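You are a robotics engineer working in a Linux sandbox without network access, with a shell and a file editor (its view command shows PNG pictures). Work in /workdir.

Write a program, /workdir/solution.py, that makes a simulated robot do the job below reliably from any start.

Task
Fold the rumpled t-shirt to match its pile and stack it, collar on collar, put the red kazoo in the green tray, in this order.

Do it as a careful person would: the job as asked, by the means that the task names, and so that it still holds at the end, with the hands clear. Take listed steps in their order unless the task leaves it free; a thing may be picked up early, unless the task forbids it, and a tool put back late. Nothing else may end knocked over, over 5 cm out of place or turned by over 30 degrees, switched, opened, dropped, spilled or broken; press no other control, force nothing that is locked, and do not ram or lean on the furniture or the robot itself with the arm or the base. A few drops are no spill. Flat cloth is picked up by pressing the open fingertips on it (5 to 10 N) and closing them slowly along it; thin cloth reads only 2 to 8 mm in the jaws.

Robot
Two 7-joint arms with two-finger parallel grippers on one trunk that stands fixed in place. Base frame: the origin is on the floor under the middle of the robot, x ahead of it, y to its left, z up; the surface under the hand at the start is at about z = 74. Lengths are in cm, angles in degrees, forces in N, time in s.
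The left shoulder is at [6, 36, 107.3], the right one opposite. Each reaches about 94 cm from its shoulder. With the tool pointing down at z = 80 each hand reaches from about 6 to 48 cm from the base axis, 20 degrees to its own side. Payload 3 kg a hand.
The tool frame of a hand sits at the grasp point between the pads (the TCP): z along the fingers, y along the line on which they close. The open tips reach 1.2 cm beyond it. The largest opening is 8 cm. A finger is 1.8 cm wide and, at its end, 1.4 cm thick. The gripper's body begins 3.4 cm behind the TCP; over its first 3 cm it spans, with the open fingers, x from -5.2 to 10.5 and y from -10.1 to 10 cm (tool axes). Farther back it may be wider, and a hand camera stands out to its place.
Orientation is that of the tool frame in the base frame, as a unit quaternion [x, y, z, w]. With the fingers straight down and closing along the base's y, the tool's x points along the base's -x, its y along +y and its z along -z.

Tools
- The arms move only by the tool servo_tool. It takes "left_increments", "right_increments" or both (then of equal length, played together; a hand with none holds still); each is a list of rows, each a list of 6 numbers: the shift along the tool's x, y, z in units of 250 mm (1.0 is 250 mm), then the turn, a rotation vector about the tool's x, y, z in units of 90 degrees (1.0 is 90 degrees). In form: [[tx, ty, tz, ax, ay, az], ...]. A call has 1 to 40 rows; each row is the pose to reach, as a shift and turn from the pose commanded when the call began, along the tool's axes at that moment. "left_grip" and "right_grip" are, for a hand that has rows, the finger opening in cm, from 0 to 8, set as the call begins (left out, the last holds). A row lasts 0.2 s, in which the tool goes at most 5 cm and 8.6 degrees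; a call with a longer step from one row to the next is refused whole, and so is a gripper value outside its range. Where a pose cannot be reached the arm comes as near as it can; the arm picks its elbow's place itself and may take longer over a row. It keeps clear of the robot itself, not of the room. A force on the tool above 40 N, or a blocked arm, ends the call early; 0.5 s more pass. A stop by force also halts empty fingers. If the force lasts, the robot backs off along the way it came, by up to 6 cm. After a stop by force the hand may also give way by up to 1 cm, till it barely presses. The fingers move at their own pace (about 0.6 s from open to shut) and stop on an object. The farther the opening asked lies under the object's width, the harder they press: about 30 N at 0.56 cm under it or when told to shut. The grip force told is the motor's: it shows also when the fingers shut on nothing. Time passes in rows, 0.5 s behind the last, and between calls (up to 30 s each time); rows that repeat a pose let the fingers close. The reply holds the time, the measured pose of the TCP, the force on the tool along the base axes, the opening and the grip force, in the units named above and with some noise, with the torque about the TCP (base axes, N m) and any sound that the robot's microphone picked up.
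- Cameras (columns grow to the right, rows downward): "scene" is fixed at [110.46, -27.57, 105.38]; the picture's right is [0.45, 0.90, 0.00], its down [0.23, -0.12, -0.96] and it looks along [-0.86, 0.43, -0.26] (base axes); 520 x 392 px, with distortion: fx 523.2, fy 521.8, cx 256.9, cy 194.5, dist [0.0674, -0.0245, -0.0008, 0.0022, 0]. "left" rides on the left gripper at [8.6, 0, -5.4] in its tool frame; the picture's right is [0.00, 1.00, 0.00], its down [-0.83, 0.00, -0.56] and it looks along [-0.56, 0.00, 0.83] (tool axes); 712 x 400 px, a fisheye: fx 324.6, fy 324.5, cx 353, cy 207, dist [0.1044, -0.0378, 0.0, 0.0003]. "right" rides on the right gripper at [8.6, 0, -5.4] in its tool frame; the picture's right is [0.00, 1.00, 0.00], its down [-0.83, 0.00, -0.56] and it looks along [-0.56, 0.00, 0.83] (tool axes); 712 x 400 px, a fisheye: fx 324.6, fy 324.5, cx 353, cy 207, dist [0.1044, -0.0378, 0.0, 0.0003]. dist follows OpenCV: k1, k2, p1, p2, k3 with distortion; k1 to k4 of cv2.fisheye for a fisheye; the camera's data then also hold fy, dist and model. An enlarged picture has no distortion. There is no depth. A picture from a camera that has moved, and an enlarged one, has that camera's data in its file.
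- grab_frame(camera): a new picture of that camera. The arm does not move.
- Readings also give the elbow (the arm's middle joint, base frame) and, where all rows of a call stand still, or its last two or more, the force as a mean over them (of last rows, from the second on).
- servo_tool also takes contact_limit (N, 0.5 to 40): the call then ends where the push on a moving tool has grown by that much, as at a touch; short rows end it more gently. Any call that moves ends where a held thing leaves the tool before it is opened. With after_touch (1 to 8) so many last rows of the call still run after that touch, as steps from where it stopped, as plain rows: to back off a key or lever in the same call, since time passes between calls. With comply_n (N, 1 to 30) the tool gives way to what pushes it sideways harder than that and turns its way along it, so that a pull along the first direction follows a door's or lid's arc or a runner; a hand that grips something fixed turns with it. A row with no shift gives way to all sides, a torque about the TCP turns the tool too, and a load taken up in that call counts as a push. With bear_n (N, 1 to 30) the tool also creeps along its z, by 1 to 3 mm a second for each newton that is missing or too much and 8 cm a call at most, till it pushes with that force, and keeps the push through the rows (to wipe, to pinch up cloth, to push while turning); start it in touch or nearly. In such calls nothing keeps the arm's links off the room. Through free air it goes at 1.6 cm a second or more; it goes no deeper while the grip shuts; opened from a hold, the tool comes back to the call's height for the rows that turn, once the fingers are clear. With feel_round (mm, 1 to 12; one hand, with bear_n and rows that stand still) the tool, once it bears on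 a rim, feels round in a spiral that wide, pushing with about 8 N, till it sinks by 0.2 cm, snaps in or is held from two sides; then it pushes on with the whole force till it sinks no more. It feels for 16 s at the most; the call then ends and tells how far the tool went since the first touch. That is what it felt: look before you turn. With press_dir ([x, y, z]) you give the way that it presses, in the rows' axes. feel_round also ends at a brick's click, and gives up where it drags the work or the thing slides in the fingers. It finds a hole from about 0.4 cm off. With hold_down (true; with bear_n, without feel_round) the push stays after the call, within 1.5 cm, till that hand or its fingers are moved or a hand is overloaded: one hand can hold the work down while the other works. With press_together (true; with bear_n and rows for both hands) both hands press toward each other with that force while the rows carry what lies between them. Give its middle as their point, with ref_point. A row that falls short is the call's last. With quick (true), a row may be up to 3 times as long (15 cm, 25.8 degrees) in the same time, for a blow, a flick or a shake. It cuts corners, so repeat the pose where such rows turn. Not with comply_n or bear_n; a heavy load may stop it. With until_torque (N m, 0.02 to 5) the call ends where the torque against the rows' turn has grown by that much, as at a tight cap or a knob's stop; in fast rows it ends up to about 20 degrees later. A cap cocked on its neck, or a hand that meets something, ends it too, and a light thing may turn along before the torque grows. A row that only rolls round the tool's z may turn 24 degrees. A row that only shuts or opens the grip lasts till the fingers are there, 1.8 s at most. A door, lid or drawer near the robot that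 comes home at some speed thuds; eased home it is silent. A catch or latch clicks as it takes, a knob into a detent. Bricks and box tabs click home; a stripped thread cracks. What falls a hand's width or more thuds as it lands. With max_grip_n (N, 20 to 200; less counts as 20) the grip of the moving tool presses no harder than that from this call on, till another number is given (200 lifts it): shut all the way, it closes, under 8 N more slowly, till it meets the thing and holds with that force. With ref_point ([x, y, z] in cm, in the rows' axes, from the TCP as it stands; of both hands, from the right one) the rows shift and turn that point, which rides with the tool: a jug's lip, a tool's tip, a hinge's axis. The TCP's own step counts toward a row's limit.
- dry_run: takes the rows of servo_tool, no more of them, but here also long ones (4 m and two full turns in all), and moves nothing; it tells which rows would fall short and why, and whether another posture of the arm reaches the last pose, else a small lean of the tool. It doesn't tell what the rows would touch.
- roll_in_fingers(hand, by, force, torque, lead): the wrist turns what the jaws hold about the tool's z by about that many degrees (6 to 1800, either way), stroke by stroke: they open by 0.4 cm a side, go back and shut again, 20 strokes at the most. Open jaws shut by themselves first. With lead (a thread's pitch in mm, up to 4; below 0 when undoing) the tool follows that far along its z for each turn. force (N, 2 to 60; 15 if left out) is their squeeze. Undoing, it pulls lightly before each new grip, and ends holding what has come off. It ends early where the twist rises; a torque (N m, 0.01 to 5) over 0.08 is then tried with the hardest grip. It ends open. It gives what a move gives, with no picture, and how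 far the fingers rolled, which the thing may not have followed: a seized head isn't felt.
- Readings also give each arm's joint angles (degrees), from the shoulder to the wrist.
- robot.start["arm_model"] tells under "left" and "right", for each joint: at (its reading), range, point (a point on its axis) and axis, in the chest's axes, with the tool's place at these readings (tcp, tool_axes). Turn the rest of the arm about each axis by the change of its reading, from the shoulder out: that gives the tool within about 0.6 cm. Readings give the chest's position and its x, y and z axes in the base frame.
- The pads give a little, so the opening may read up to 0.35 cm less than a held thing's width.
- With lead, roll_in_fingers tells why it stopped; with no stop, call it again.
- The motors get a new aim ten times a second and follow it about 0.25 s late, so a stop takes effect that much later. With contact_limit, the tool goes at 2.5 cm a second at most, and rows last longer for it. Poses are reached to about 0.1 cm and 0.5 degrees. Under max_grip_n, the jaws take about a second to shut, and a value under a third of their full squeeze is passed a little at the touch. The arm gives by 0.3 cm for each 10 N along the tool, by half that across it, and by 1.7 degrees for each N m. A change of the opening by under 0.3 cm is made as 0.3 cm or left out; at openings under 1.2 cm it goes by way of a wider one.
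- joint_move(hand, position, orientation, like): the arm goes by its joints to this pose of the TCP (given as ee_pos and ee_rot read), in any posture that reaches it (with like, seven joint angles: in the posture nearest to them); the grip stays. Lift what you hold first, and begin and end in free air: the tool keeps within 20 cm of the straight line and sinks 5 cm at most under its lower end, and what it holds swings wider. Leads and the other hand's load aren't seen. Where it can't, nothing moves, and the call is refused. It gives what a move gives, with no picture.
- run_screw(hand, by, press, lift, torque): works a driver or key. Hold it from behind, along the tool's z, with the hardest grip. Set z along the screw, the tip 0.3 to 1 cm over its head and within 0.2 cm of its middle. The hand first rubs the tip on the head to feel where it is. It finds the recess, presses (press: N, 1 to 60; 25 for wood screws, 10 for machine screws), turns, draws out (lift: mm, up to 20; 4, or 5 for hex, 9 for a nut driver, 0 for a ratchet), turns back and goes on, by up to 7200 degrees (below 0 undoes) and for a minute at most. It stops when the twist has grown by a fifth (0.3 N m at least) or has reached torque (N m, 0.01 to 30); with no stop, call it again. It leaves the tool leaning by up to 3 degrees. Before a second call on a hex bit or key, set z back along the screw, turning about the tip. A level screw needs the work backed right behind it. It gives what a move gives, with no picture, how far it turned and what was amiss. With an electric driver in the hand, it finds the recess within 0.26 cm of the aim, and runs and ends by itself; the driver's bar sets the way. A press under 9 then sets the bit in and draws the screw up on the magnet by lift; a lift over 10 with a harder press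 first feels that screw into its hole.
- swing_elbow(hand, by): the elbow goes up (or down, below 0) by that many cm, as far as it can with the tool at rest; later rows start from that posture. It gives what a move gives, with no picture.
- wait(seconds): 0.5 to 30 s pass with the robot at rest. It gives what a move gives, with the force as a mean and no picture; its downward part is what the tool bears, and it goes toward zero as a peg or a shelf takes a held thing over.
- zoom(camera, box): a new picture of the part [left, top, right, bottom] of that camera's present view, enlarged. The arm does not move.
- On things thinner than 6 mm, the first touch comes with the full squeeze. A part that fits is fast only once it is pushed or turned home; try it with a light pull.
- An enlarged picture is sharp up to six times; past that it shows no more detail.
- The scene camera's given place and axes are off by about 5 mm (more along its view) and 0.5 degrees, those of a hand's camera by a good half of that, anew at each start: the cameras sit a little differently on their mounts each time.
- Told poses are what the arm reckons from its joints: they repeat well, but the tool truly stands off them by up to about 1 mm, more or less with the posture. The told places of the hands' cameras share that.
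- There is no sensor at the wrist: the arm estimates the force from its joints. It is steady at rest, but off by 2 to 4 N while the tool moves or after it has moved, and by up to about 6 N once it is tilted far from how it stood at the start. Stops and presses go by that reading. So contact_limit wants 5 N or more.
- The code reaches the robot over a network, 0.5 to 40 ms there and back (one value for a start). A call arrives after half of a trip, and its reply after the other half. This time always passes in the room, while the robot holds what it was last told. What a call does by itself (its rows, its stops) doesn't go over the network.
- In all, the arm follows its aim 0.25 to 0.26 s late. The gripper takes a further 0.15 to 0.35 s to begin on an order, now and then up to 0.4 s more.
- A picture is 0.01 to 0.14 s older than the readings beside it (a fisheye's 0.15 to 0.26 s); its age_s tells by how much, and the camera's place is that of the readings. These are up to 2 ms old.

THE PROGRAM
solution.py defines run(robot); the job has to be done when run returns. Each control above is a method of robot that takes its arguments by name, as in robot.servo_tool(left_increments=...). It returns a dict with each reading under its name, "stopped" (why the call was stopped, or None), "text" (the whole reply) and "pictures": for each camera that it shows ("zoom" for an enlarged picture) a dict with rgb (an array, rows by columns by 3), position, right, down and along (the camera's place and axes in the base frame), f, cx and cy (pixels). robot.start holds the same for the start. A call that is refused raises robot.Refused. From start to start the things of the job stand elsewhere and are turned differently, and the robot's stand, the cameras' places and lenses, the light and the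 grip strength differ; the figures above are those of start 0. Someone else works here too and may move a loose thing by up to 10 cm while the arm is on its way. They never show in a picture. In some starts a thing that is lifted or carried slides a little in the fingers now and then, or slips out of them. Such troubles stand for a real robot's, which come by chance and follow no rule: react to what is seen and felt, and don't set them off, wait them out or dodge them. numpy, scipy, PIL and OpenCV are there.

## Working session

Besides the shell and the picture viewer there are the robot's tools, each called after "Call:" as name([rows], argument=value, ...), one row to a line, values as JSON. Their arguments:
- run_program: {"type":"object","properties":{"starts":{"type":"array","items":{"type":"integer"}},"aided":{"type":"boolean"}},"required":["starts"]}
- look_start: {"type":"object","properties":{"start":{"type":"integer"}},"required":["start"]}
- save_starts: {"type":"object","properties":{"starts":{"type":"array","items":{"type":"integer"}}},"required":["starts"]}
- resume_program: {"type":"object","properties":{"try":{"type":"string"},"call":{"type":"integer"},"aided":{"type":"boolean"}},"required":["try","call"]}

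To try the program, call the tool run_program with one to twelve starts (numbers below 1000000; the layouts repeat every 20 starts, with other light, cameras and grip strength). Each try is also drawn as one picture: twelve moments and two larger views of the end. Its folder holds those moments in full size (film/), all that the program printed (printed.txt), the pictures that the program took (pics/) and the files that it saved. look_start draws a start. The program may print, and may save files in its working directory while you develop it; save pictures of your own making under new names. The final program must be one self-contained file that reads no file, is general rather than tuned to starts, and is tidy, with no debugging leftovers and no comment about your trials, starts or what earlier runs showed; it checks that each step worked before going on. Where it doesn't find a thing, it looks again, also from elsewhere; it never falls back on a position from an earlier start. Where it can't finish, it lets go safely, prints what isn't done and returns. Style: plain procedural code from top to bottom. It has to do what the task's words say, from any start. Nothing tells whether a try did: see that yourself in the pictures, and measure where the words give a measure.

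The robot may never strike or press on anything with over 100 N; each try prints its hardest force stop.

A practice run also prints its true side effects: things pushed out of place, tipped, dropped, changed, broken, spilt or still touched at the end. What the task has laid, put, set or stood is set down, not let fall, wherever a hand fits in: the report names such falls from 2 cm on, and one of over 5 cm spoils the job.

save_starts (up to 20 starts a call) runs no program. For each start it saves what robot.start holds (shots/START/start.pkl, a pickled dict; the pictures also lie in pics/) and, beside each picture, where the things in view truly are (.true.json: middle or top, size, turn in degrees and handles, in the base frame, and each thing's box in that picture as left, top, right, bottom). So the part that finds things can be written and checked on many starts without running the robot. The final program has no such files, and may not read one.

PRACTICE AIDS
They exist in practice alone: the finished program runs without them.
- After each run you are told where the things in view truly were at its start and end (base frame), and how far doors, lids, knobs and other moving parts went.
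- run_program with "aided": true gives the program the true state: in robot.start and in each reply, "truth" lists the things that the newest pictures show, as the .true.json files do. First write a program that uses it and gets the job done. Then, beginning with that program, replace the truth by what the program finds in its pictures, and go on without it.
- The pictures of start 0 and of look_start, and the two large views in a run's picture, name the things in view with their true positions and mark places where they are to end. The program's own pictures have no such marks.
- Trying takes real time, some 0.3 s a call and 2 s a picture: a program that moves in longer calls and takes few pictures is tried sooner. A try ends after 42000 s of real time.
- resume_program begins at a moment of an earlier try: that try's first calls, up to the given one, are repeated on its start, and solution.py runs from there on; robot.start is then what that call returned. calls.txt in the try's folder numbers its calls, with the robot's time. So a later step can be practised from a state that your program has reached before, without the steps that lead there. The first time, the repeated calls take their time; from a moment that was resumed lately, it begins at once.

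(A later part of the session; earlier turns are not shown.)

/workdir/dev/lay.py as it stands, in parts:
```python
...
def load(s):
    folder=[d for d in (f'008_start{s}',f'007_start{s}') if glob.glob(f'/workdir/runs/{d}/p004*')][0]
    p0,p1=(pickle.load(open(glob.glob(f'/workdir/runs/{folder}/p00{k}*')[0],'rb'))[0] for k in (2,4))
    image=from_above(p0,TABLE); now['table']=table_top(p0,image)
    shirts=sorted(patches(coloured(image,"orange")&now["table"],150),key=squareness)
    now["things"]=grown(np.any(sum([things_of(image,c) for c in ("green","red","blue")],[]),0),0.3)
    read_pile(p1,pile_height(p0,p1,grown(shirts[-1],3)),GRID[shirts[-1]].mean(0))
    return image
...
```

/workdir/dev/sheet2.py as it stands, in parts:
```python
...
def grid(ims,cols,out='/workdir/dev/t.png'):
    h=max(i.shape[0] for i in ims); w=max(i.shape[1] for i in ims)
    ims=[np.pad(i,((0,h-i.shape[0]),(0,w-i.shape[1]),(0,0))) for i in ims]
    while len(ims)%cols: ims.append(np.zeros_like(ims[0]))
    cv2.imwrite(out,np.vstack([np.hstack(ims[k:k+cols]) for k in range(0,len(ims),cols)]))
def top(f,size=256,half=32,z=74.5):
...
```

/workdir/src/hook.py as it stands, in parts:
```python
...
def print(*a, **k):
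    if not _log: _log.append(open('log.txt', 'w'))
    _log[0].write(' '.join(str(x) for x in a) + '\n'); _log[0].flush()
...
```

```bash
cd /workdir && cat dev/fin.py dev/sheet2.py dev/lg.sh; ls runs/017_start24/ | tr '\n' ' '
```

```text
"""fin.py run starts: last on-pile picture with the true pile outline (cyan) and the true shirt corners (white)"""
import sys; sys.argv=[sys.argv[0]]+sys.argv[1:]
src=open('/workdir/dev/sheet2.py').read().split("if __name__")[0]; exec(src)
run=sys.argv[1]; ims=[]; size=400; half=20; k=size/2/half
for s in sys.argv[2].split(','):
    fs=sorted(glob.glob(f'/workdir/runs/{run}_start{s}/p*lies_true*.pkl'))
    for f in (fs if len(sys.argv)>3 else fs[-1:]):
        pic,T,H=pickle.load(open(f,'rb'))
        P=max([t for t in T if t['name'].startswith('folded')],key=lambda t:t['centre'][2]); S=[t for t in T if t['name']=='orange t-shirt'][0]
        c=np.array(P['centre'][:2]); a=P['yaw']+90
        loc=half-np.stack(np.meshgrid(*[np.arange(size)/k]*2,indexing='ij'),-1)
        im=np.clip(from_above(pic,80.0,c+turned(loc,a))[...,::-1]*150,0,255).astype(np.uint8).copy()
        px=lambda p:np.round((half-np.array(p))[...,::-1]*k).astype(np.int32)
        cv2.polylines(im,[px(rectangle(0,0,22.9,18.9))],True,(255,255,0),1)
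        C=turned(np.array(S['corners'])[:,:2]-c,-a); cv2.polylines(im,[px(C)],True,(255,255,255),1)
        N=turned(np.array(S['neck'][:2])-c,-a); cv2.circle(im,tuple(px(N).tolist()),4,(0,255,0),-1)
        d=turned(np.array(S['centre'][:2])-c,-a)
        cv2.putText(im,f"{s} d{d.round(1)}",(3,14),0,0.5,(255,255,0),1); ims.append(im)
        print(s,'centre',d.round(1),'neck',N.round(1),'corners',C.round(1).tolist(),'open',S['lies_open'])
grid(ims,4)
"""usage: sheet2.py run starts [filter] [cols] : top views of every picture, with truth marks"""
import pickle,glob,numpy as np,cv2,sys,os
exec(open('/workdir/src/a_base.py').read())
def grid(ims,cols,out='/workdir/dev/t.png'):
    h=max(i.shape[0] for i in ims); w=max(i.shape[1] for i in ims)
    ims=[np.pad(i,((0,h-i.shape[0]),(0,w-i.shape[1]),(0,0))) for i in ims]
    while len(ims)%cols: ims.append(np.zeros_like(ims[0]))
    cv2.imwrite(out,np.vstack([np.hstack(ims[k:k+cols]) for k in range(0,len(ims),cols)]))
def top(f,size=256,half=32,z=74.5):
    pic,T,H=pickle.load(open(f,'rb')); T=[t for t in T or [] if t['name']=='orange t-shirt']
    if T: c=np.array(T[0]['centre'][:2]); z=max(z,T[0]['centre'][2])
    else:
        a=np.array(pic['along']); c=(pic['position']+a*(74-pic['position'][2])/a[2])[:2]
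    k=size/2/half; g=c+half-np.stack(np.meshgrid(*[np.arange(size)/k]*2,indexing='ij'),-1)
    im=np.clip(from_above(pic,z,g)[...,::-1]*150,0,255).astype(np.uint8).copy()
    if T:
        for n,p in zip('HhSsN',T[0]['own_corners']+[T[0]['neck']]):
            q=((c+half-p[:2])*k)[::-1].astype(int); cv2.putText(im,n,(int(q[0])-4,int(q[1])+4),0,0.35,(255,255,255),1)
    cv2.putText(im,f.split('start')[1].replace('.pkl','')[:22],(3,12),0,0.42,(255,255,0),1)
    return im
if __name__=='__main__':
    run=sys.argv[1]; flt=(sys.argv[3] if len(sys.argv)>3 else 'see_shirt,stack').split(','); cols=int(sys.argv[4]) if len(sys.argv)>4 else 0
    size=int(sys.argv[5]) if len(sys.argv)>5 else 200; half=float(sys.argv[6]) if len(sys.argv)>6 else 32
    rows=[[top(f,size,half) for f in sorted(glob.glob(f'/workdir/runs/{run}_start{s}/p*.pkl')) if any(x in f.split('/')[-1] for x in flt)] for s in sys.argv[2].split(',')]
    if cols: grid(sum(rows,[]),cols)
    else:
        n=max(map(len,rows)); grid(sum([r+[np.zeros((size,size,3),np.uint8)]*(n-len(r)) for r in rows],[]),n)
#!/bin/bash
# lg.sh run start from to [width]
awk -v a=$3 -v b=$4 '{ if (match($0,/^\[[0-9]+\]/)) n=substr($0,2,RLENGTH-2)+0; if (n>=a && n<=b) print }' /workdir/runs/$1_start$2/log.txt | sed -E "s/\{'centre'.*//; s/ real[0-9]+ cpu[0-9.]+//; s/<fold_and_stack//; s/ e\[-?0\.[01],-?0\.[01],-?0\.[012]\]//g; s/; another posture of the arm reaches the last pose//g; s/\[\[.*\]\]$//" | sed -E "s/,? ?\"(left|right) joints allow[^\"]*\"//g; s/ hand out of reach, approached as far as the arm can//g; s/ \(1 is at the shoulder\)//g; s/ J\[[^]]*\]//g; s/<spread//g; s/ \[\] $//" | cut -c1-${5:-260}
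calls.txt film film.png log.txt p002_survey.pkl p004_look.pkl p006_see_shirt.pkl p012_hang_and_spread.pkl p021_see_shirt.pkl p031_see_shirt.pkl p040_see_shirt.pkl p042_see_shirt.pkl p049_see_shirt.pkl p057_see_shirt.pkl p066_look.pkl p068_see_shirt.pkl p073_see_shirt.pkl p080_lies_true.pkl p090_see_shirt.pkl p096_hang_and_spread.pkl p105_see_shirt.pkl p115_see_shirt.pkl p122_see_shirt.pkl p130_see_shirt.pkl p139_look.pkl p141_see_shirt.pkl p150_see_shirt.pkl p157_lies_true.pkl p161_look.pkl p163_pick_kazoo.pkl p169_look.pkl p171_pick_kazoo.pkl p179_look.pkl p181_pick_kazoo.pkl p187_look.pkl p189_pick_kazoo.pkl p195_look.pkl p197_pick_kazoo.pkl p203_look.pkl p205_pick_kazoo.pkl p211_look.pkl p213_pick_kazoo.pkl pics printed.txt solution.py 
```

```bash
cd /workdir && sed -i "s/S\['corners'\]/S['own_corners']/" dev/fin.py; python3 dev/fin.py 017 24,25,28,31,35,37,23,34,39 all
```

```text
24 centre [0.3 0.9] neck [11.4 -1.7] corners [[9.1, 4.5], [7.1, 2.0], [6.8, 4.1], [2.8, -0.7]] open 0.28
24 centre [ 0.8 -0.3] neck [11.2 -2.6] corners [[10.3, 3.4], [10.1, -1.2], [4.7, 1.8], [2.8, -0.9]] open 0.28
25 centre [0.6 0.1] neck [11.9 -2. ] corners [[7.9, 3.0], [8.3, 0.5], [4.9, 1.9], [4.9, -4.1]] open 0.29
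28 centre [-0.   0.1] neck [11.1 -1.6] corners [[8.1, 3.0], [6.8, -0.8], [5.2, -0.4], [5.2, -3.9]] open 0.29
31 centre [-0.9 -0.5] neck [ 9.9 -0.6] corners [[7.3, 4.3], [7.0, -2.4], [4.0, 4.0], [2.4, -4.5]] open 0.28
35 centre [-0.5  0.4] neck [10.  -1.7] corners [[9.1, 6.2], [8.3, -0.1], [2.6, 2.9], [1.7, -2.8]] open 0.28
37 centre [-1.2  0.8] neck [11.  -0.3] corners [[5.4, 5.2], [3.6, 1.1], [5.1, 2.0], [2.4, -1.7]] open 0.31
23 centre [-0.6  1.6] neck [10.2  0.6] corners [[6.3, 3.5], [7.6, 1.5], [3.5, 4.9], [2.1, -0.6]] open 0.28
34 centre [-1.   0.1] neck [9.1 0.9] corners [[8.6, 5.0], [9.2, -0.1], [-0.5, -3.4], [1.4, -1.8]] open 0.26
39 centre [0.2 0.3] neck [11.7 -2.3] corners [[6.4, 3.2], [9.5, -2.3], [4.6, 3.4], [1.5, -2.4]] open 0.29
```

View /workdir/dev/t.png

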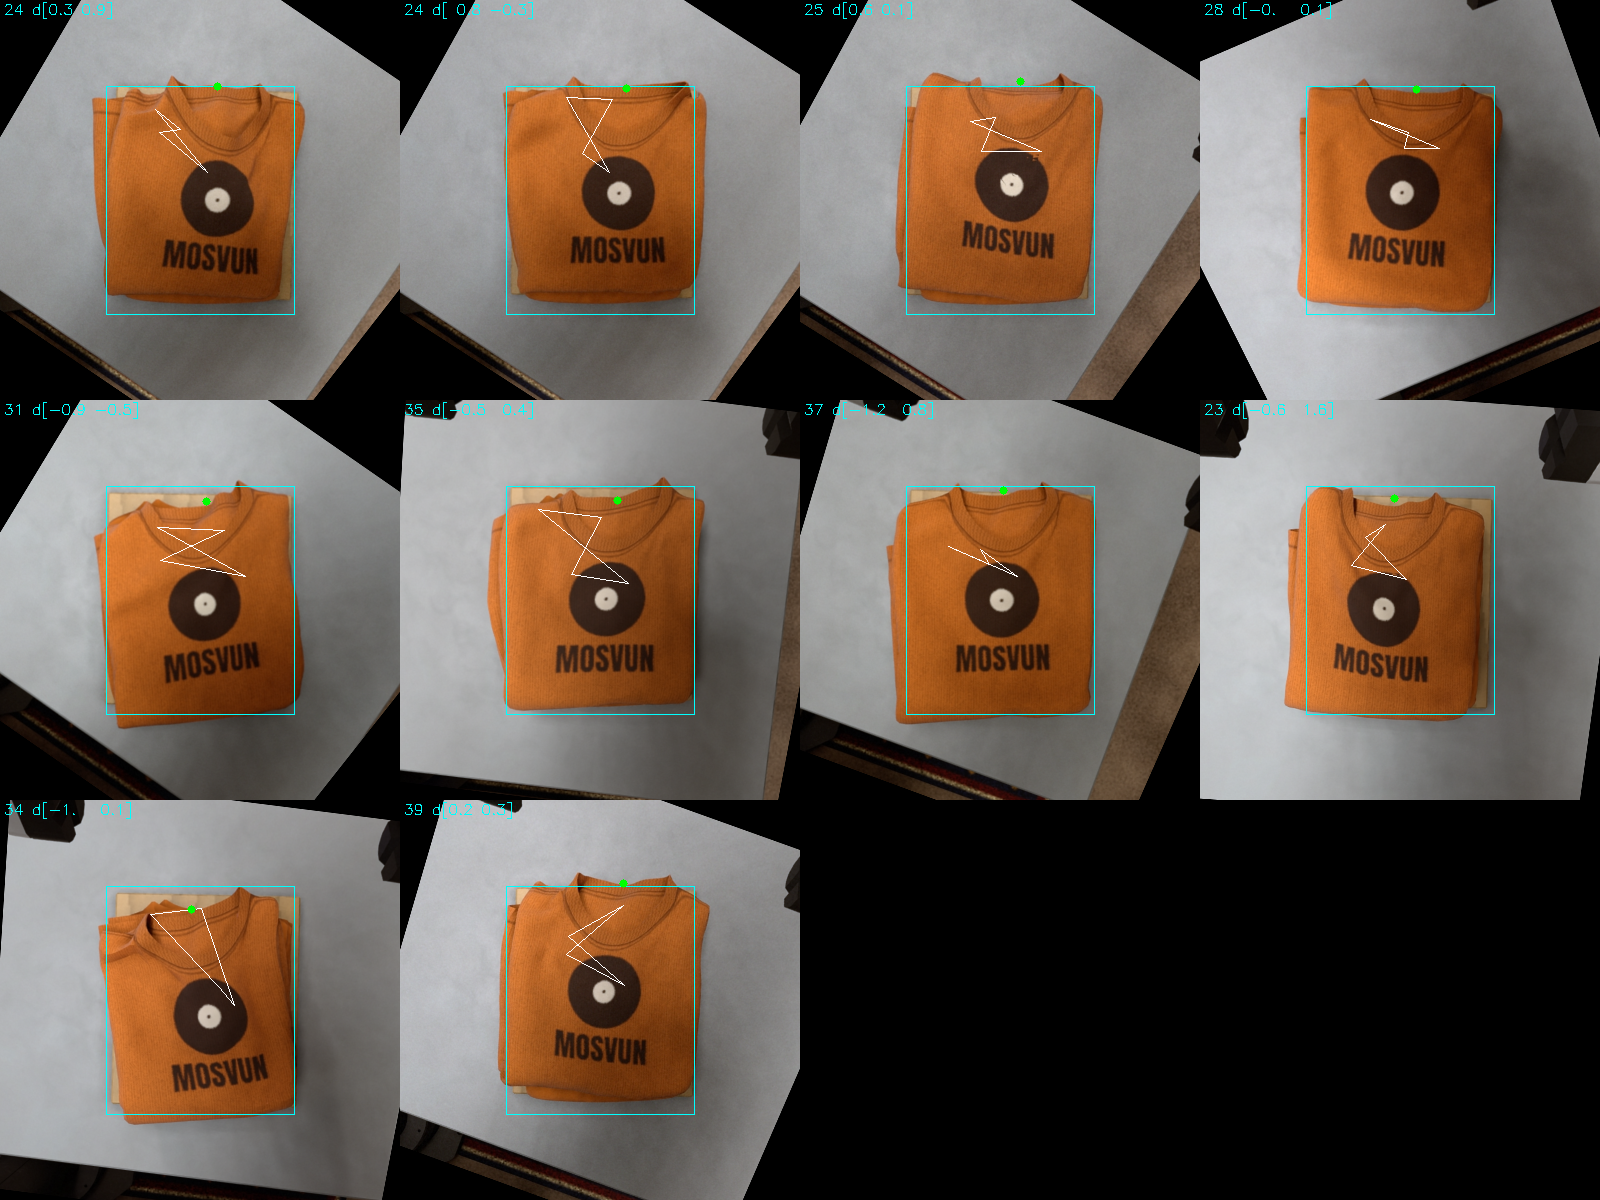

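```bash
cd /workdir && python3 dev/sheet2.py 017 32,25 see_shirt,hang 8 250 33
```

```text
(no output)
```

View /workdir/dev/t.png

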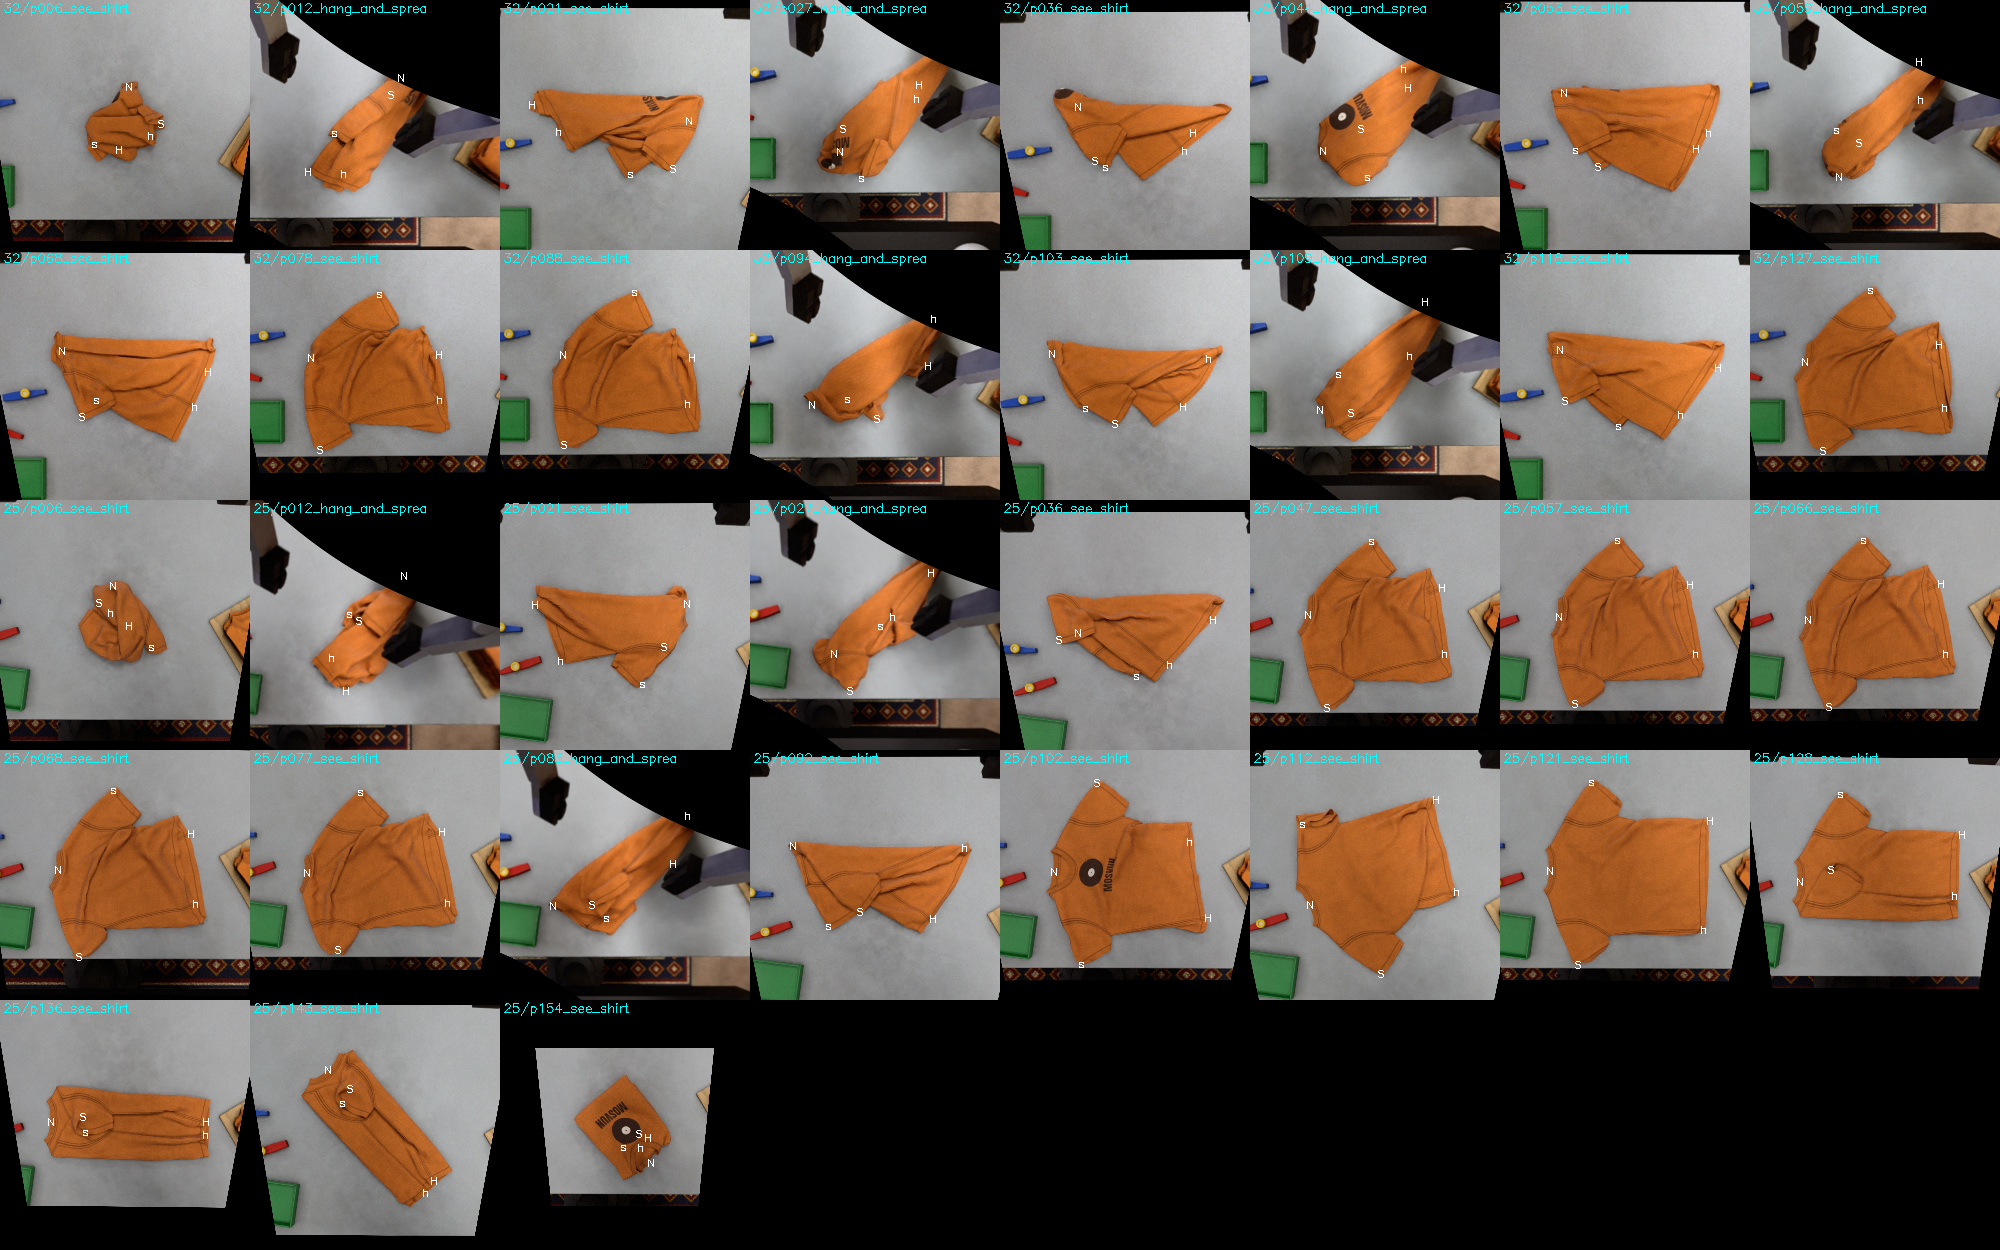

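```bash
cd /workdir && ls runs | sed 's/_start.*//' | sort | uniq -c | tr '\n' ' '; cat > dev/passes.py <<'E'
import re,glob,pickle,sys,numpy as np
for run in sys.argv[1].split(','):
  for d in sorted(glob.glob(f'/workdir/runs/{run}_start*'),key=lambda d:int(d.split('start')[1])):
    P=None; out=[]; 
    for l in open(d+'/log.txt'):
        m=re.match(r'\[(\d+)\] PIC (\S+)',l)
        if m:
            f=glob.glob(f'{d}/p{int(m[1]):03d}_*.pkl')[0]; T=[t for t in pickle.load(open(f,'rb'))[1] or [] if t['name']=='orange t-shirt']
            if T and 'own_corners' in T[0]: P=np.array(T[0]['own_corners']+[T[0]['neck']])[:,:2]
            continue
        m=re.match(r'\[(\d+)\] t\S+ n\d+ \S+ \S+ (\S+) (.*)',l)
        if m and ('spread' in m[2]) and re.match(r'(nip<)?pinch',m[2]):
            hs=re.findall(r'([lr])\[([-\d.]+),([-\d.]+),([-\d.]+)\].*? g([\d.]+)/',m[3])
            if hs and all(float(h[4])<2.5 for h in hs):
                s=''
                for h in hs:
                    D=np.linalg.norm(P-np.array(h[1:3],float),axis=1); s+='%s%.0f(%s)'%('HhSsN'[D.argmin()],D.min(),h[4][1:])
                out.append(('^' if 'hang' in m[2] else '=')+s)
        if 'flat?' in l: out.append('>%s%s |'%(re.search(r'overlap (\S+)',l)[1][1:],'F' if 'front True' in l else ''))
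        if 'first crease' in l: out.append('FOLD')
        if 'AGAIN' in l: out.append('AGAIN')
    print(d.split('/')[-1][:3],d.split('start')[1],' '.join(out))
E
python3 dev/passes.py 015,017
```

```text
      1 002       1 003       4 004      12 005      12 006      12 007      12 008       1 009       1 010       1 011       1 012       1 013      12 014      12 015      12 017 015 0 >.21 | ^N1(.0) >.22 | ^s3(.25) ^h2(.4) >.65 | =S2(.43)h2(.43) >.93 | FOLD
015 1 >.26 | ^N3(.37) ^H3(.36) >.35 | ^h8(.49) ^N3(.61) >.42 | ^h12(.31) ^N4(.38) >.60 | ^N4(.31) ^h2(.29) >.63 | =H2(.25)s1(.34) >.86 | =h2(.4)S2(.38) >.95 | FOLD
015 2 >.26 | ^s3(.4) ^S1(.49) >.32 | ^S1(.4) ^s2(.43) >.32 | ^s2(.36) ^S4(.49) >.36 | ^H2(.3) ^S3(.49) >.66F | =s2(.26)H1(.4) >.48F | ^H1(.23) ^S2(.43) >.65F | =s1(.33)H2(.3) >.96 | FOLD
015 3 >.19 | ^N1(.46) ^H2(.41) >.54 | ^h2(.37) ^s2(.39) >.64 | =S2(.32)h2(.39) >.93 | FOLD AGAIN >.48 | ^h2(.32) ^N5(.35) >.54 | =s2(.37)H2(.41) >.55 | =s2(.35)H3(.35) >.55 | =s2(.0)H3(.39) >.93F | =S2(.32)h4(.37) >.61 |
015 6 >.23 | ^N1(.61) ^H2(.41) >.63 | =h1(.32)S4(.26) >.82F | =H2(.26)s2(.37) >.95 | =h1(.36)S2(.34) >.91 | FOLD AGAIN >.52 | =H3(.46)S6(.36) >.75 | =h1(.37)S2(.41) >.92 | =h1(.34)S1(.36) >.93 | FOLD
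015 7 >.22 | ^N1(.5) ^H1(.4) >.58 | =h1(.35)S3(.4) >.95F | =H1(.4)s2(.3) >.91 | FOLD AGAIN >.28 | ^h4(.62) ^H2(.3) >.28 | ^H2(.33) ^S2(.33) >.64F | =s1(.35)H2(.4) >.91 | AGAIN
015 9 >.29 | ^s3(.39) ^S2(.41) >.66 | =S2(.31)h2(.41) >.93 | FOLD
015 13 >.26 | ^N4(.34) ^H3(.45) >.64 | =h2(.33)S4(.27) >.94F | =H1(.38)s2(.39) >.92 | FOLD
015 14 >.22 | ^N2(.0) >.22 | ^s3(.32) ^S2(.44) >.34 | ^s1(.29) ^h1(.47) >.34 | ^H2(.4) ^S2(.36) >.50 | =s2(.32)H2(.38) >.94F | =S2(.3)h2(.36) >.93 | FOLD AGAIN >.51 | ^h3(.42) ^N5(.4) >.53F | =S7(.36)H2(.29) >.53 |
015 16 >.21 | ^N1(.37) ^H2(.5) >.60 | =h2(.34)S4(.38) >.49 | =h2(.35)S4(.38) >.92F | =H1(.3)s2(.38) >.91 | FOLD
015 18 >.26 | ^S4(.49) ^H1(.41) >.70 | ^h7(.38) ^s2(.43) >.82 | =S2(.34)h1(.38) >.93 | FOLD
015 19 >.27 | ^N3(.35) ^h3(.44) >.46 | ^H7(.39) ^S2(.67) >.50 | =s2(.32)H6(.3) >.64 | =h4(.35)H7(.3) >.60 | =N7(.39)s3(.35) >.70 | =N8(.35)s2(.39) >.75 | >.76 | >.76 |
017 23 ^N2(.26) ^H2(.43) >.54 | ^h1(.33) ^s4(.4) >.63 | =S1(.4)h3(.46) >.94 | FOLD
017 24 ^S4(.52) ^H2(.41) >.60 | =h3(.37)S2(.37) >.96F | =h2(.41)S2(.41) >.94 | FOLD AGAIN ^H4(.41) ^N1(.59) >.61 | =S2(.41)h2(.37) >.94 | FOLD
017 25 ^S4(.39) ^H3(.55) >.52 | ^H4(.24) ^N3(.57) >.46 | =S2(.31)s4(.34) >.88 | =S2(.29)h5(.38) >.89 | =S1(.34)h4(.35) >.89 | =S2(.38)h4(.34) >.89 | ^h4(.36) ^N1(.25) >.60 | =s1(.29)H4(.27) >.91F | =s2(.36)H3(.43) >.91 | =S2(.34)h2(.36) >.96 | FOLD
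017 27 ^N1(.24) ^H4(.53) >.63 | =H1(.39)s3(.32) >.93 | FOLD AGAIN ^S1(.23) ^s2(.4) >.70 | =h3(.38)S0(.27) >.94F | =H3(.13)s1(.23) >.91 | FOLD AGAIN =h1(.26)s9(.51)
017 28 ^s3(.41) ^S2(.32) >.67 | =S1(.29)h2(.41) >.94 | FOLD
017 30 ^N3(.28) ^H1(.36) >.54 | =h1(.34)S2(.39) >.92F | =h1(.42)S2(.31) >.93 | FOLD AGAIN ^H3(.49) ^h2(.31) >.59F | ^h2(.43) ^s2(.41) >.71 | =S2(.35)h3(.41) >.91 | =s3(.41)H4(.42) >.87 | =s3(.42)H2(.41)
017 31 ^N1(.65) ^H2(.4) >.58 | =h1(.31)S2(.34) >.96F | =h1(.34)S2(.34) >.96 | FOLD
017 32 ^N1(.35) ^h4(.53) >.42 | ^H1(.21) ^N5(.53) >.36 | ^s10(.38) ^N1(.42) >.61 | ^H11(.42) ^N3(.66) >.61 | =S1(.38)h9(.35) >.86 | =S2(.38)h7(.38) >.84 | ^h6(.45) ^N2(.59) >.54 | ^H8(.38) ^N5(.63) >.55 | =S2(.38)h7(.28) >.89 | =S2(.38)h5(.38)
017 34 ^N2(.39) ^H3(.46) >.58 | =h1(.32)S1(.28) >.95F | =h1(.36)S0(.36) >.96 | FOLD AGAIN ^S6(.25) ^h2(.41) >.53F | =h3(.36)S1(.32) >.94 | =H2(.24)s1(.39) >.95 | FOLD AGAIN
017 35 ^N1(.0) >.22 | ^s3(.26) ^h2(.41) >.68 | =S1(.41)h2(.38) >.95 | FOLD AGAIN ^S6(.41) >.27 | ^h0(.41) ^N5(.64) >.37 | ^h2(.38) ^N4(.46) >.49 | =s2(.38)H2(.38) >.95F | =s2(.35)H2(.38)
017 37 ^N1(.44) ^H1(.39) >.51 | =h2(.36)S2(.34) >.95F | =h2(.34)S2(.34) >.95 | FOLD
017 39 ^s3(.53) ^h2(.23) >.71F | =h1(.41)S3(.39) >.91 | FOLD AGAIN =h2(.35)S1(.3) >.94 | FOLD
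```

```bash
cd /workdir && cat > dev/pk.py <<'E'
"""pk.py run starts: the strip before and the packet after each half fold"""
src=open('/workdir/dev/sheet2.py').read().split("if __name__")[0]; exec(src)
import re
ims=[]
for s in sys.argv[2].split(','):
    d=f'/workdir/runs/{sys.argv[1]}_start{s}'; L=[(int(m[1]),m[2]) for l in open(d+'/log.txt') if (m:=re.match(r'\[(\d+)\] PIC (\S+)',l))]
    for k,(n,w) in enumerate(L):
        if any(x in w for x in sys.argv[3].split(',')): ims.append(top(glob.glob(f'{d}/p{n:03d}_*')[0],int(sys.argv[5]),float(sys.argv[6])))
grid(ims,int(sys.argv[4]))
E
python3 dev/pk.py 017 30,27,34,24 see_strip,see_packet 6 330 25
```

```text
(no output)
```

View /workdir/dev/t.png

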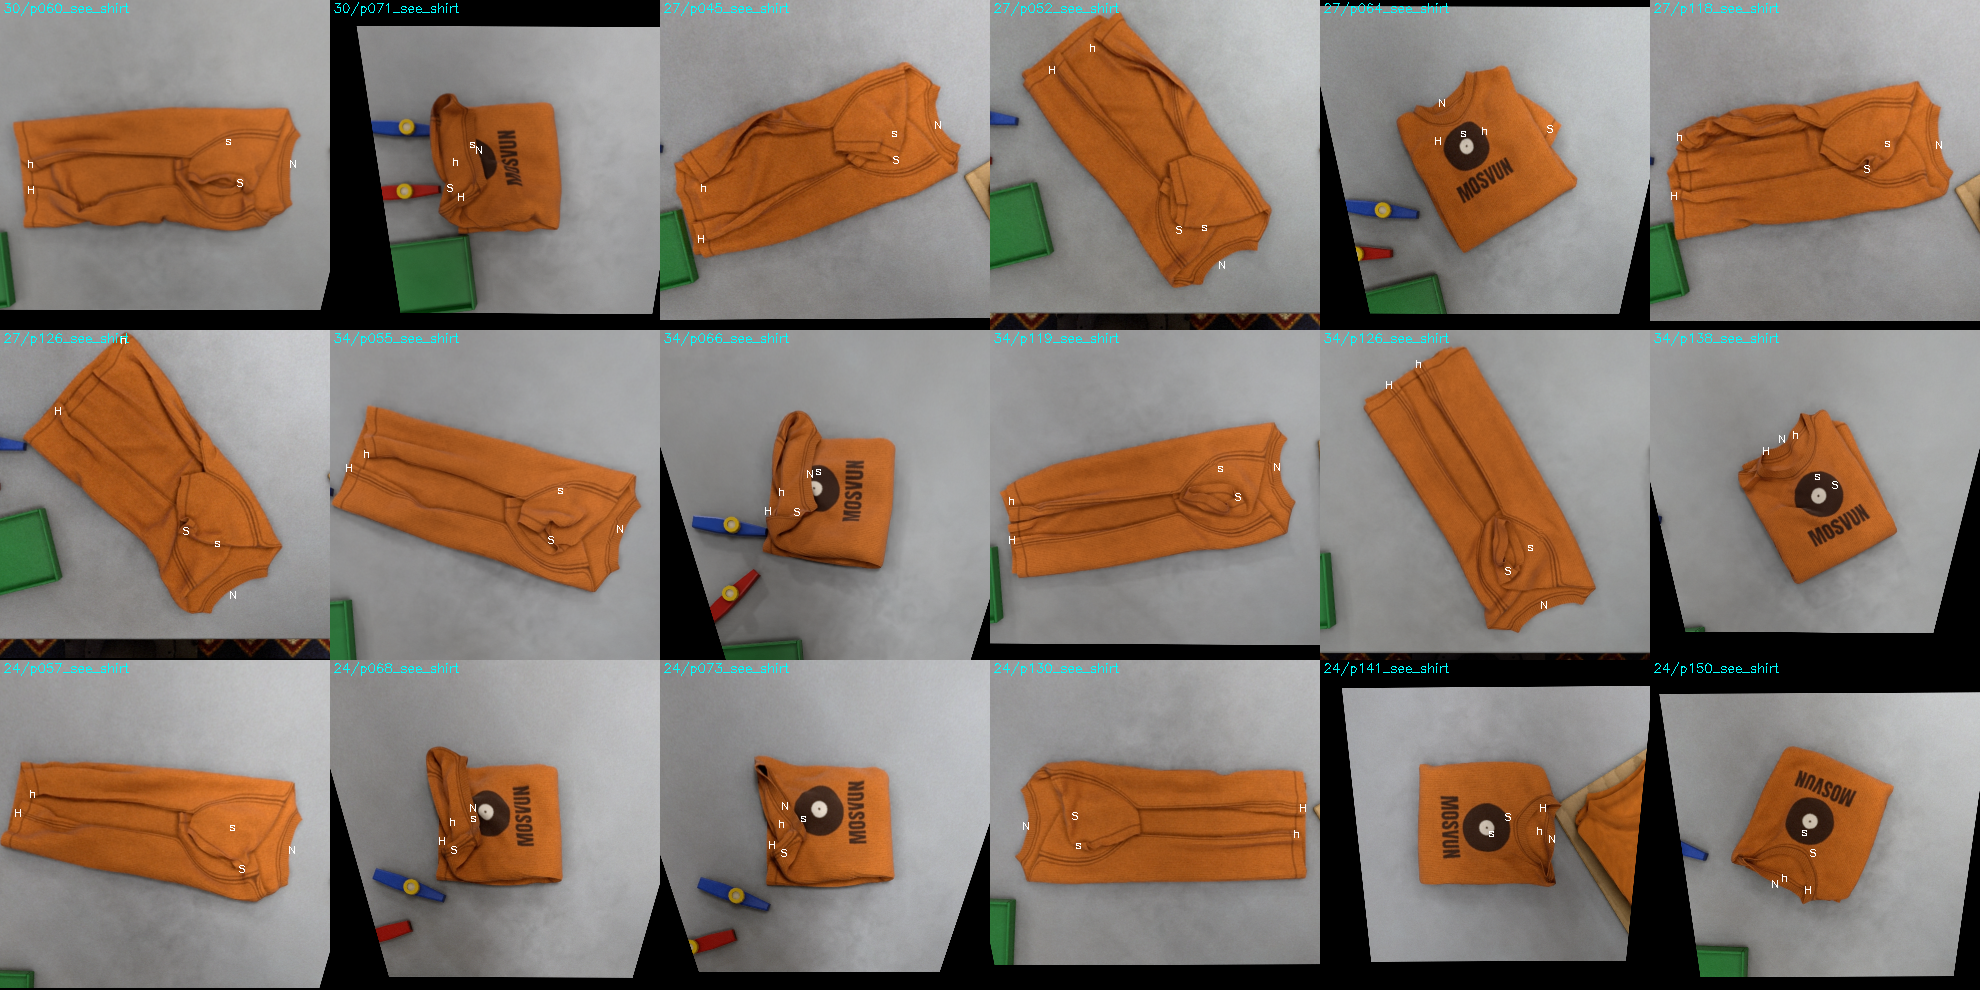

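```bash
cd /workdir && for d in runs/017_start*; do echo "== $d"; grep -E '^   pair|^  strip|^  packet|AGAIN|(nip<pinch|let_go|^\S+ \S+ \S+ \S+ \S+ fold_in_half)<?(fold_in_half|<fold_and)' $d/log.txt | sed -E 's/ real[0-9]+ cpu[0-9.]+//; s/ J\[[^]]*\] E\[[^]]*\]//g; s/ e\[[^]]*\]//g; s/\[\[.*//; s/<fold_and_stack//' | grep -v -E 'let_go|g5.0|g3.5' | cut -c1-170; done
```

```text
== runs/017_start23
  strip [ 43.3 -20.2] 72.2 42.1 
  strip [ 38.7 -14.7] 26.9 42.1 
   pair [ 70.   9.  75. -88.   1. -22.] [78. -3. 75. 92. -0.  8.] 3.4 gathered [3.  1.4]
[73] t172.4 n3 nip<pinch<fold_in_half l[70.2,9.1,76.8] F[-1.1,-2.0,-0.6] g0.46/25.3 r[78.1,-2.8,76.6] F[2.1,0.8,0.4] g0.26/26.3  
[74] t176.6 n18 fold_in_half l[37.5,-6.1,77.6] F[-0.2,-1.0,3.2] g0.46/26.1 r[42.6,-19.0,77.4] F[2.0,1.9,2.2] g0.26/25.7  
  packet {'angle': -153.4, 'long': 23.0, 'wide': 17.5, 'label': [-0.3, 1.0], 'middle': [44.3, -11.8]} print -153 end 11.7 fill 0.93
== runs/017_start24
  strip [66.2 15.1] -98.2 42.8 
   pair [ 53. -23.  75. -41.  14. -12.] [ 68. -26.  75. 139. -14.  12.] 3.4 gathered [3.  1.8]
[61] t146.9 n3 nip<pinch<fold_in_half l[52.9,-23.1,76.9] F[0.6,-2.2,0.2] g0.44/20.8 r[67.6,-25.8,76.9] F[-0.1,0.6,-2.0] g0.48/20.8  
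[62] t151.0 n18 fold_in_half l[60.0,12.1,77.6] F[0.3,-1.4,1.8] g0.44/21.7 r[74.8,10.7,77.6] F[-1.5,-2.1,-2.1] g0.48/21.6  
  packet {'angle': 93.8, 'long': 22.6, 'wide': 20.9, 'label': [-0.5, -0.4], 'middle': [67.2, 12.2]} print 87 end 8.7 fill 0.82
  packet {'angle': 93.5, 'long': 22.4, 'wide': 19.4, 'label': [-0.6, -1.4], 'middle': [67.6, 11.2]} print 88 end 9.2 fill 0.86
  AGAIN
  strip [ 51.8 -31.9] 89.2 42.8 
   pair [ 45.   9.  75. -20.   8.  -3.] [ 60.   8.  75. 160. -21.   7.] 3.4 gathered [3.  1.1]
[134] t311.9 n3 nip<pinch<fold_in_half l[45.1,8.9,76.8] F[0.9,-0.8,-1.2] g0.41/21.4 r[59.5,7.7,76.9] F[-3.7,-1.6,-2.0] g0.37/20.8  
[135] t316.1 n18 fold_in_half l[43.5,-29.2,77.4] F[0.2,2.3,1.6] g0.44/21.0 r[58.1,-28.2,77.5] F[-1.5,-0.2,0.1] g0.37/20.8  
  packet {'angle': -91.2, 'long': 22.0, 'wide': 18.3, 'label': [-0.8, -0.6], 'middle': [52.3, -24.3]} print -90 end 11.2 fill 0.92
  packet {'angle': 154.0, 'long': 21.9, 'wide': 18.4, 'label': [-0.9, -0.9], 'middle': [58.7, 2.0]} print 156 end 11.5 fill 0.90
== runs/017_start25
  strip [ 51.  -33.8] 87.2 42.4 
  strip [ 40.  -22.4] 41.9 42.1 
   pair [ 65.   9.  75. -77.   4. -18.] [ 74.  -1.  75. 103.  -4.  18.] 3.4 gathered [3.  1.6]
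[147] t363.0 n3 nip<pinch<fold_in_half l[64.8,9.3,77.0] F[0.0,0.7,0.5] g0.46/11.7 r[74.7,-1.5,76.8] F[0.7,-1.0,-0.8] g0.41/29.5  
[148] t367.2 n18 fold_in_half l[35.3,-15.0,77.5] F[1.2,0.5,0.3] g0.48/12.1 r[44.9,-25.7,77.5] F[-0.2,-0.6,1.9] g0.41/29.7  
  packet {'angle': -140.5, 'long': 23.2, 'wide': 17.9, 'label': [-0.2, -0.3], 'middle': [44.7, -18.4]} print -140 end 11.2 fill 0.92
== runs/017_start27
  strip [47.8  8. ] -69.6 42.0 
  strip [69.7  3.9] -142.5 41.8 
   pair [ 34. -13.  75. -83.   2. -18.] [ 43. -26.  75.  97.  -2.  18.] 3.4 gathered [3.  1.7]
[54] t133.4 n5 fold_in_half l[34.0,-0.5,96.0] F[-0.6,0.6,-1.2] g4.99/0.1 r[43.1,-38.6,96.0] F[1.4,0.7,1.3] g4.98/0.0  
[56] t142.3 n3 nip<pinch<fold_in_half l[34.0,-13.4,76.8] F[1.2,-0.5,-0.6] g0.66/15.6 r[43.2,-25.6,76.8] F[0.7,2.0,-0.3] g0.48/29.9  
[57] t146.4 n18 fold_in_half l[64.0,7.7,77.4] F[0.2,-1.6,3.9] g0.68/15.6 r[73.5,-4.5,77.6] F[0.2,0.7,-0.6] g0.48/30.0  
[59] t150.1 n3 fold_in_half l[68.0,23.7,95.9] F[-0.1,0.1,1.5] g3.46/0.0 r[77.4,-14.5,96.2] F[1.9,-0.5,0.9] g3.48/0.0  
  packet {'angle': 30.0, 'long': 25.1, 'wide': 21.4, 'label': [0.7, 2.3], 'middle': [67.8, 1.4]} print 30 end 10.0 fill 0.84
  AGAIN
  strip [54.2  8.8] -81.1 41.9 
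  strip [67.9  3.9] -139.6 40.9 
  AGAIN
== runs/017_start28
  strip [ 51.6 -31.9] 90.5 42.7 
  strip [ 35.9 -10.6] 26.8 42.2 
   pair [ 68.  14.  75. -90.   0. -18.] [75.  1. 75. 90. -0. 18.] 3.4 gathered [3.  1.5]
[61] t145.9 n3 nip<pinch<fold_in_half l[68.3,13.9,76.9] F[-0.1,-2.8,-1.5] g0.42/44.2 r[75.0,0.5,76.6] F[0.5,-1.1,-1.2] g0.41/43.7  
[62] t150.1 n18 fold_in_half l[34.2,-1.8,77.4] F[1.1,-0.4,-1.6] g0.42/44.0 r[40.9,-14.6,77.2] F[-0.7,-0.4,3.0] g0.41/43.6  
  packet {'angle': -150.3, 'long': 23.2, 'wide': 18.3, 'label': [-0.2, 0.1], 'middle': [42.3, -7.1]} print -152 end 11.0 fill 0.92
== runs/017_start30
  strip [56.4 11.7] -88.7 41.6 
   pair [ 50. -27.  75. -63.   8. -16.] [ 64. -28.  75. 117.  -8.  16.] 3.4 gathered [3. 3.]
[64] t149.9 n3 nip<pinch<fold_in_half l[50.4,-26.4,76.8] F[3.0,-1.2,0.0] g0.28/39.1 r[63.8,-27.4,76.6] F[-2.2,0.7,-0.6] g0.46/38.6  
[65] t154.1 n18 fold_in_half l[52.5,8.7,77.6] F[3.7,0.6,0.9] g0.28/38.6 r[66.0,10.4,77.6] F[-4.1,-1.2,1.5] g0.46/38.9  
[67] t158.1 n3 fold_in_half l[52.3,26.6,96.1] F[-0.1,-1.4,-0.5] g3.49/0.1 r[66.0,2.3,96.2] F[1.3,1.3,0.0] g3.46/0.2  
  AGAIN
== runs/017_start31
  strip [59.4 12.8] -99.3 43.1 
   pair [ 45. -25.  75. -43.  13. -12.] [ 60. -29.  75. 137. -13.  12.] 3.4 gathered [3.  1.8]
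[59] t123.2 n7 fold_in_half l[45.4,-12.3,96.0] F[-0.3,1.4,0.1] g4.99/0.0 r[60.1,-41.9,96.2] F[-1.9,0.1,1.0] g4.99/0.0  
[61] t128.7 n3 nip<pinch<fold_in_half l[45.4,-25.4,76.8] F[1.0,2.4,-0.9] g0.34/27.2 r[60.0,-28.8,76.8] F[-0.9,-0.2,0.6] g0.47/26.8  
[62] t132.8 n18 fold_in_half l[53.1,9.4,77.5] F[0.4,-0.3,-0.2] g0.34/27.3 r[67.7,7.8,77.3] F[-0.9,-1.2,3.4] g0.47/26.3  
  packet {'angle': 82.6, 'long': 23.3, 'wide': 18.3, 'label': [-0.2, -0.7], 'middle': [57.9, 5.1]} print 84 end 12.0 fill 0.86
== runs/017_start32
== runs/017_start34
  strip [63.3 21.9] -106.5 43.2 
   pair [ 45. -14.  75. -77.   4. -18.] [ 59. -19.  75. 103.  -4.  18.] 3.4 gathered [3.  2.9]
[59] t147.4 n3 nip<pinch<fold_in_half l[45.1,-14.5,76.8] F[4.5,-3.5,-0.4] g0.34/30.7 r[58.6,-19.4,76.8] F[-1.5,1.7,-1.7] g0.62/9.5  
[60] t151.6 n18 fold_in_half l[57.9,18.9,77.5] F[7.0,-1.7,2.1] g0.35/30.6 r[71.8,15.5,77.4] F[-6.6,-1.3,0.5] g0.62/9.2  
  packet {'angle': 81.9, 'long': 23.1, 'wide': 21.3, 'label': [-0.3, 0.3], 'middle': [64.7, 19.8]} print 85 end 7.5 fill 0.86
  AGAIN
  strip [44.2 20.2] -79.3 43.0 
  strip [69.2  9.5] -150.0 42.7 
   pair [ 31.  -4.  75. -90.   0. -18.] [ 37. -16.  75.  90.  -0.  18.] 3.4 gathered [3.  1.6]
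[130] t327.6 n3 nip<pinch<fold_in_half l[31.5,-3.6,76.8] F[1.2,-0.4,0.4] g0.32/30.7 r[36.9,-16.3,76.7] F[0.2,0.3,-0.6] g0.42/31.4  
[131] t332.2 n18 fold_in_half l[62.9,12.7,77.4] F[-0.4,-0.8,0.9] g0.32/30.7 r[71.3,1.5,77.4] F[1.4,-0.3,-0.4] g0.43/31.4  
  packet {'angle': 29.1, 'long': 22.0, 'wide': 17.9, 'label': [-0.8, -0.3], 'middle': [62.0, 5.2]} print 31 end 12.3 fill 0.88
  AGAIN
== runs/017_start35
  strip [ 45.4 -28.1] 80.7 42.8 
   pair [ 45.  13.  75. -44.   6.  -6.] [ 59.  10.  75. 136. -16.  15.] 3.4 gathered [3.  1.9]
[53] t118.2 n7 fold_in_half l[44.6,26.5,96.0] F[-0.6,-1.6,1.2] g4.96/0.1 r[59.2,-3.3,96.0] F[0.0,-0.6,0.0] g4.99/0.0  
[55] t124.1 n3 nip<pinch<fold_in_half l[44.6,13.5,76.8] F[0.3,-1.8,-1.6] g0.46/27.1 r[59.2,9.7,76.8] F[-1.1,1.4,-1.5] g0.35/26.9  
[56] t128.3 n18 fold_in_half l[36.5,-23.5,77.3] F[-0.6,-2.0,0.6] g0.46/26.6 r[51.6,-24.7,77.4] F[-1.1,1.6,1.7] g0.35/27.6  
[58] t131.9 n3 fold_in_half l[35.8,-15.5,95.9] F[-0.8,-1.4,0.5] g3.45/0.1 r[50.7,-42.6,96.0] F[-0.4,1.1,-0.1] g3.45/0.1  
  packet {'angle': -100.1, 'long': 23.3, 'wide': 18.7, 'label': [-0.1, 0.2], 'middle': [46.3, -21.1]} print -99 end 12.1 fill 0.85
  packet {'angle': 143.9, 'long': 22.9, 'wide': 19.2, 'label': [-0.3, -0.1], 'middle': [63.7, -4.8]} print 142 end 11.8 fill 0.85
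  AGAIN
== runs/017_start37
  strip [62.5  8.2] -98.6 42.7 
   pair [ 49. -30.  75. -39.  14. -11.] [ 64. -32.  75. 141. -14.  11.] 3.4 gathered [3.  1.7]
[59] t135.8 n8 fold_in_half l[48.8,-16.8,96.0] F[0.3,0.5,-2.5] g4.99/0.1 r[64.2,-45.5,96.1] F[1.6,1.2,-0.7] g4.99/0.0  
[61] t141.3 n3 nip<pinch<fold_in_half l[48.9,-29.8,76.8] F[1.1,0.0,-2.4] g0.44/44.7 r[64.3,-32.5,76.9] F[1.0,0.0,2.2] g0.42/43.7  
[62] t145.5 n18 fold_in_half l[56.0,6.5,77.4] F[0.5,-0.3,0.4] g0.47/44.0 r[71.6,4.2,77.5] F[0.1,0.3,2.9] g0.42/44.1  
  packet {'angle': 77.1, 'long': 23.7, 'wide': 19.8, 'label': [0.1, -0.5], 'middle': [61.8, 2.7]} print 77 end 11.4 fill 0.90
== runs/017_start39
  AGAIN
  strip [53.1 10.2] -79.3 42.8 
  strip [73.8  2.6] -143.8 42.3 
   pair [ 38. -15.  75. -83.   2. -18.] [ 46. -26.  75.  97.  -2.  18.] 3.4 gathered [3.  1.6]
[81] t177.1 n5 fold_in_half l[37.7,-1.8,96.0] F[1.3,1.1,0.8] g4.97/0.0 r[46.1,-39.4,96.0] F[0.0,-1.4,-0.4] g4.99/0.1  
[83] t186.2 n3 nip<pinch<fold_in_half l[37.7,-14.8,76.9] F[2.4,-0.8,-2.2] g0.44/21.3 r[46.0,-26.4,76.8] F[2.6,-1.5,-2.2] g0.46/21.1  
[84] t190.5 n18 fold_in_half l[67.7,5.3,77.4] F[0.5,0.2,0.1] g0.44/21.1 r[75.9,-6.6,77.4] F[-0.2,-0.4,-0.9] g0.46/20.8  
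  packet {'angle': 34.6, 'long': 22.0, 'wide': 18.5, 'label': [-0.8, 0.6], 'middle': [68.3, -1.7]} print 34 end 10.5 fill 0.88
```

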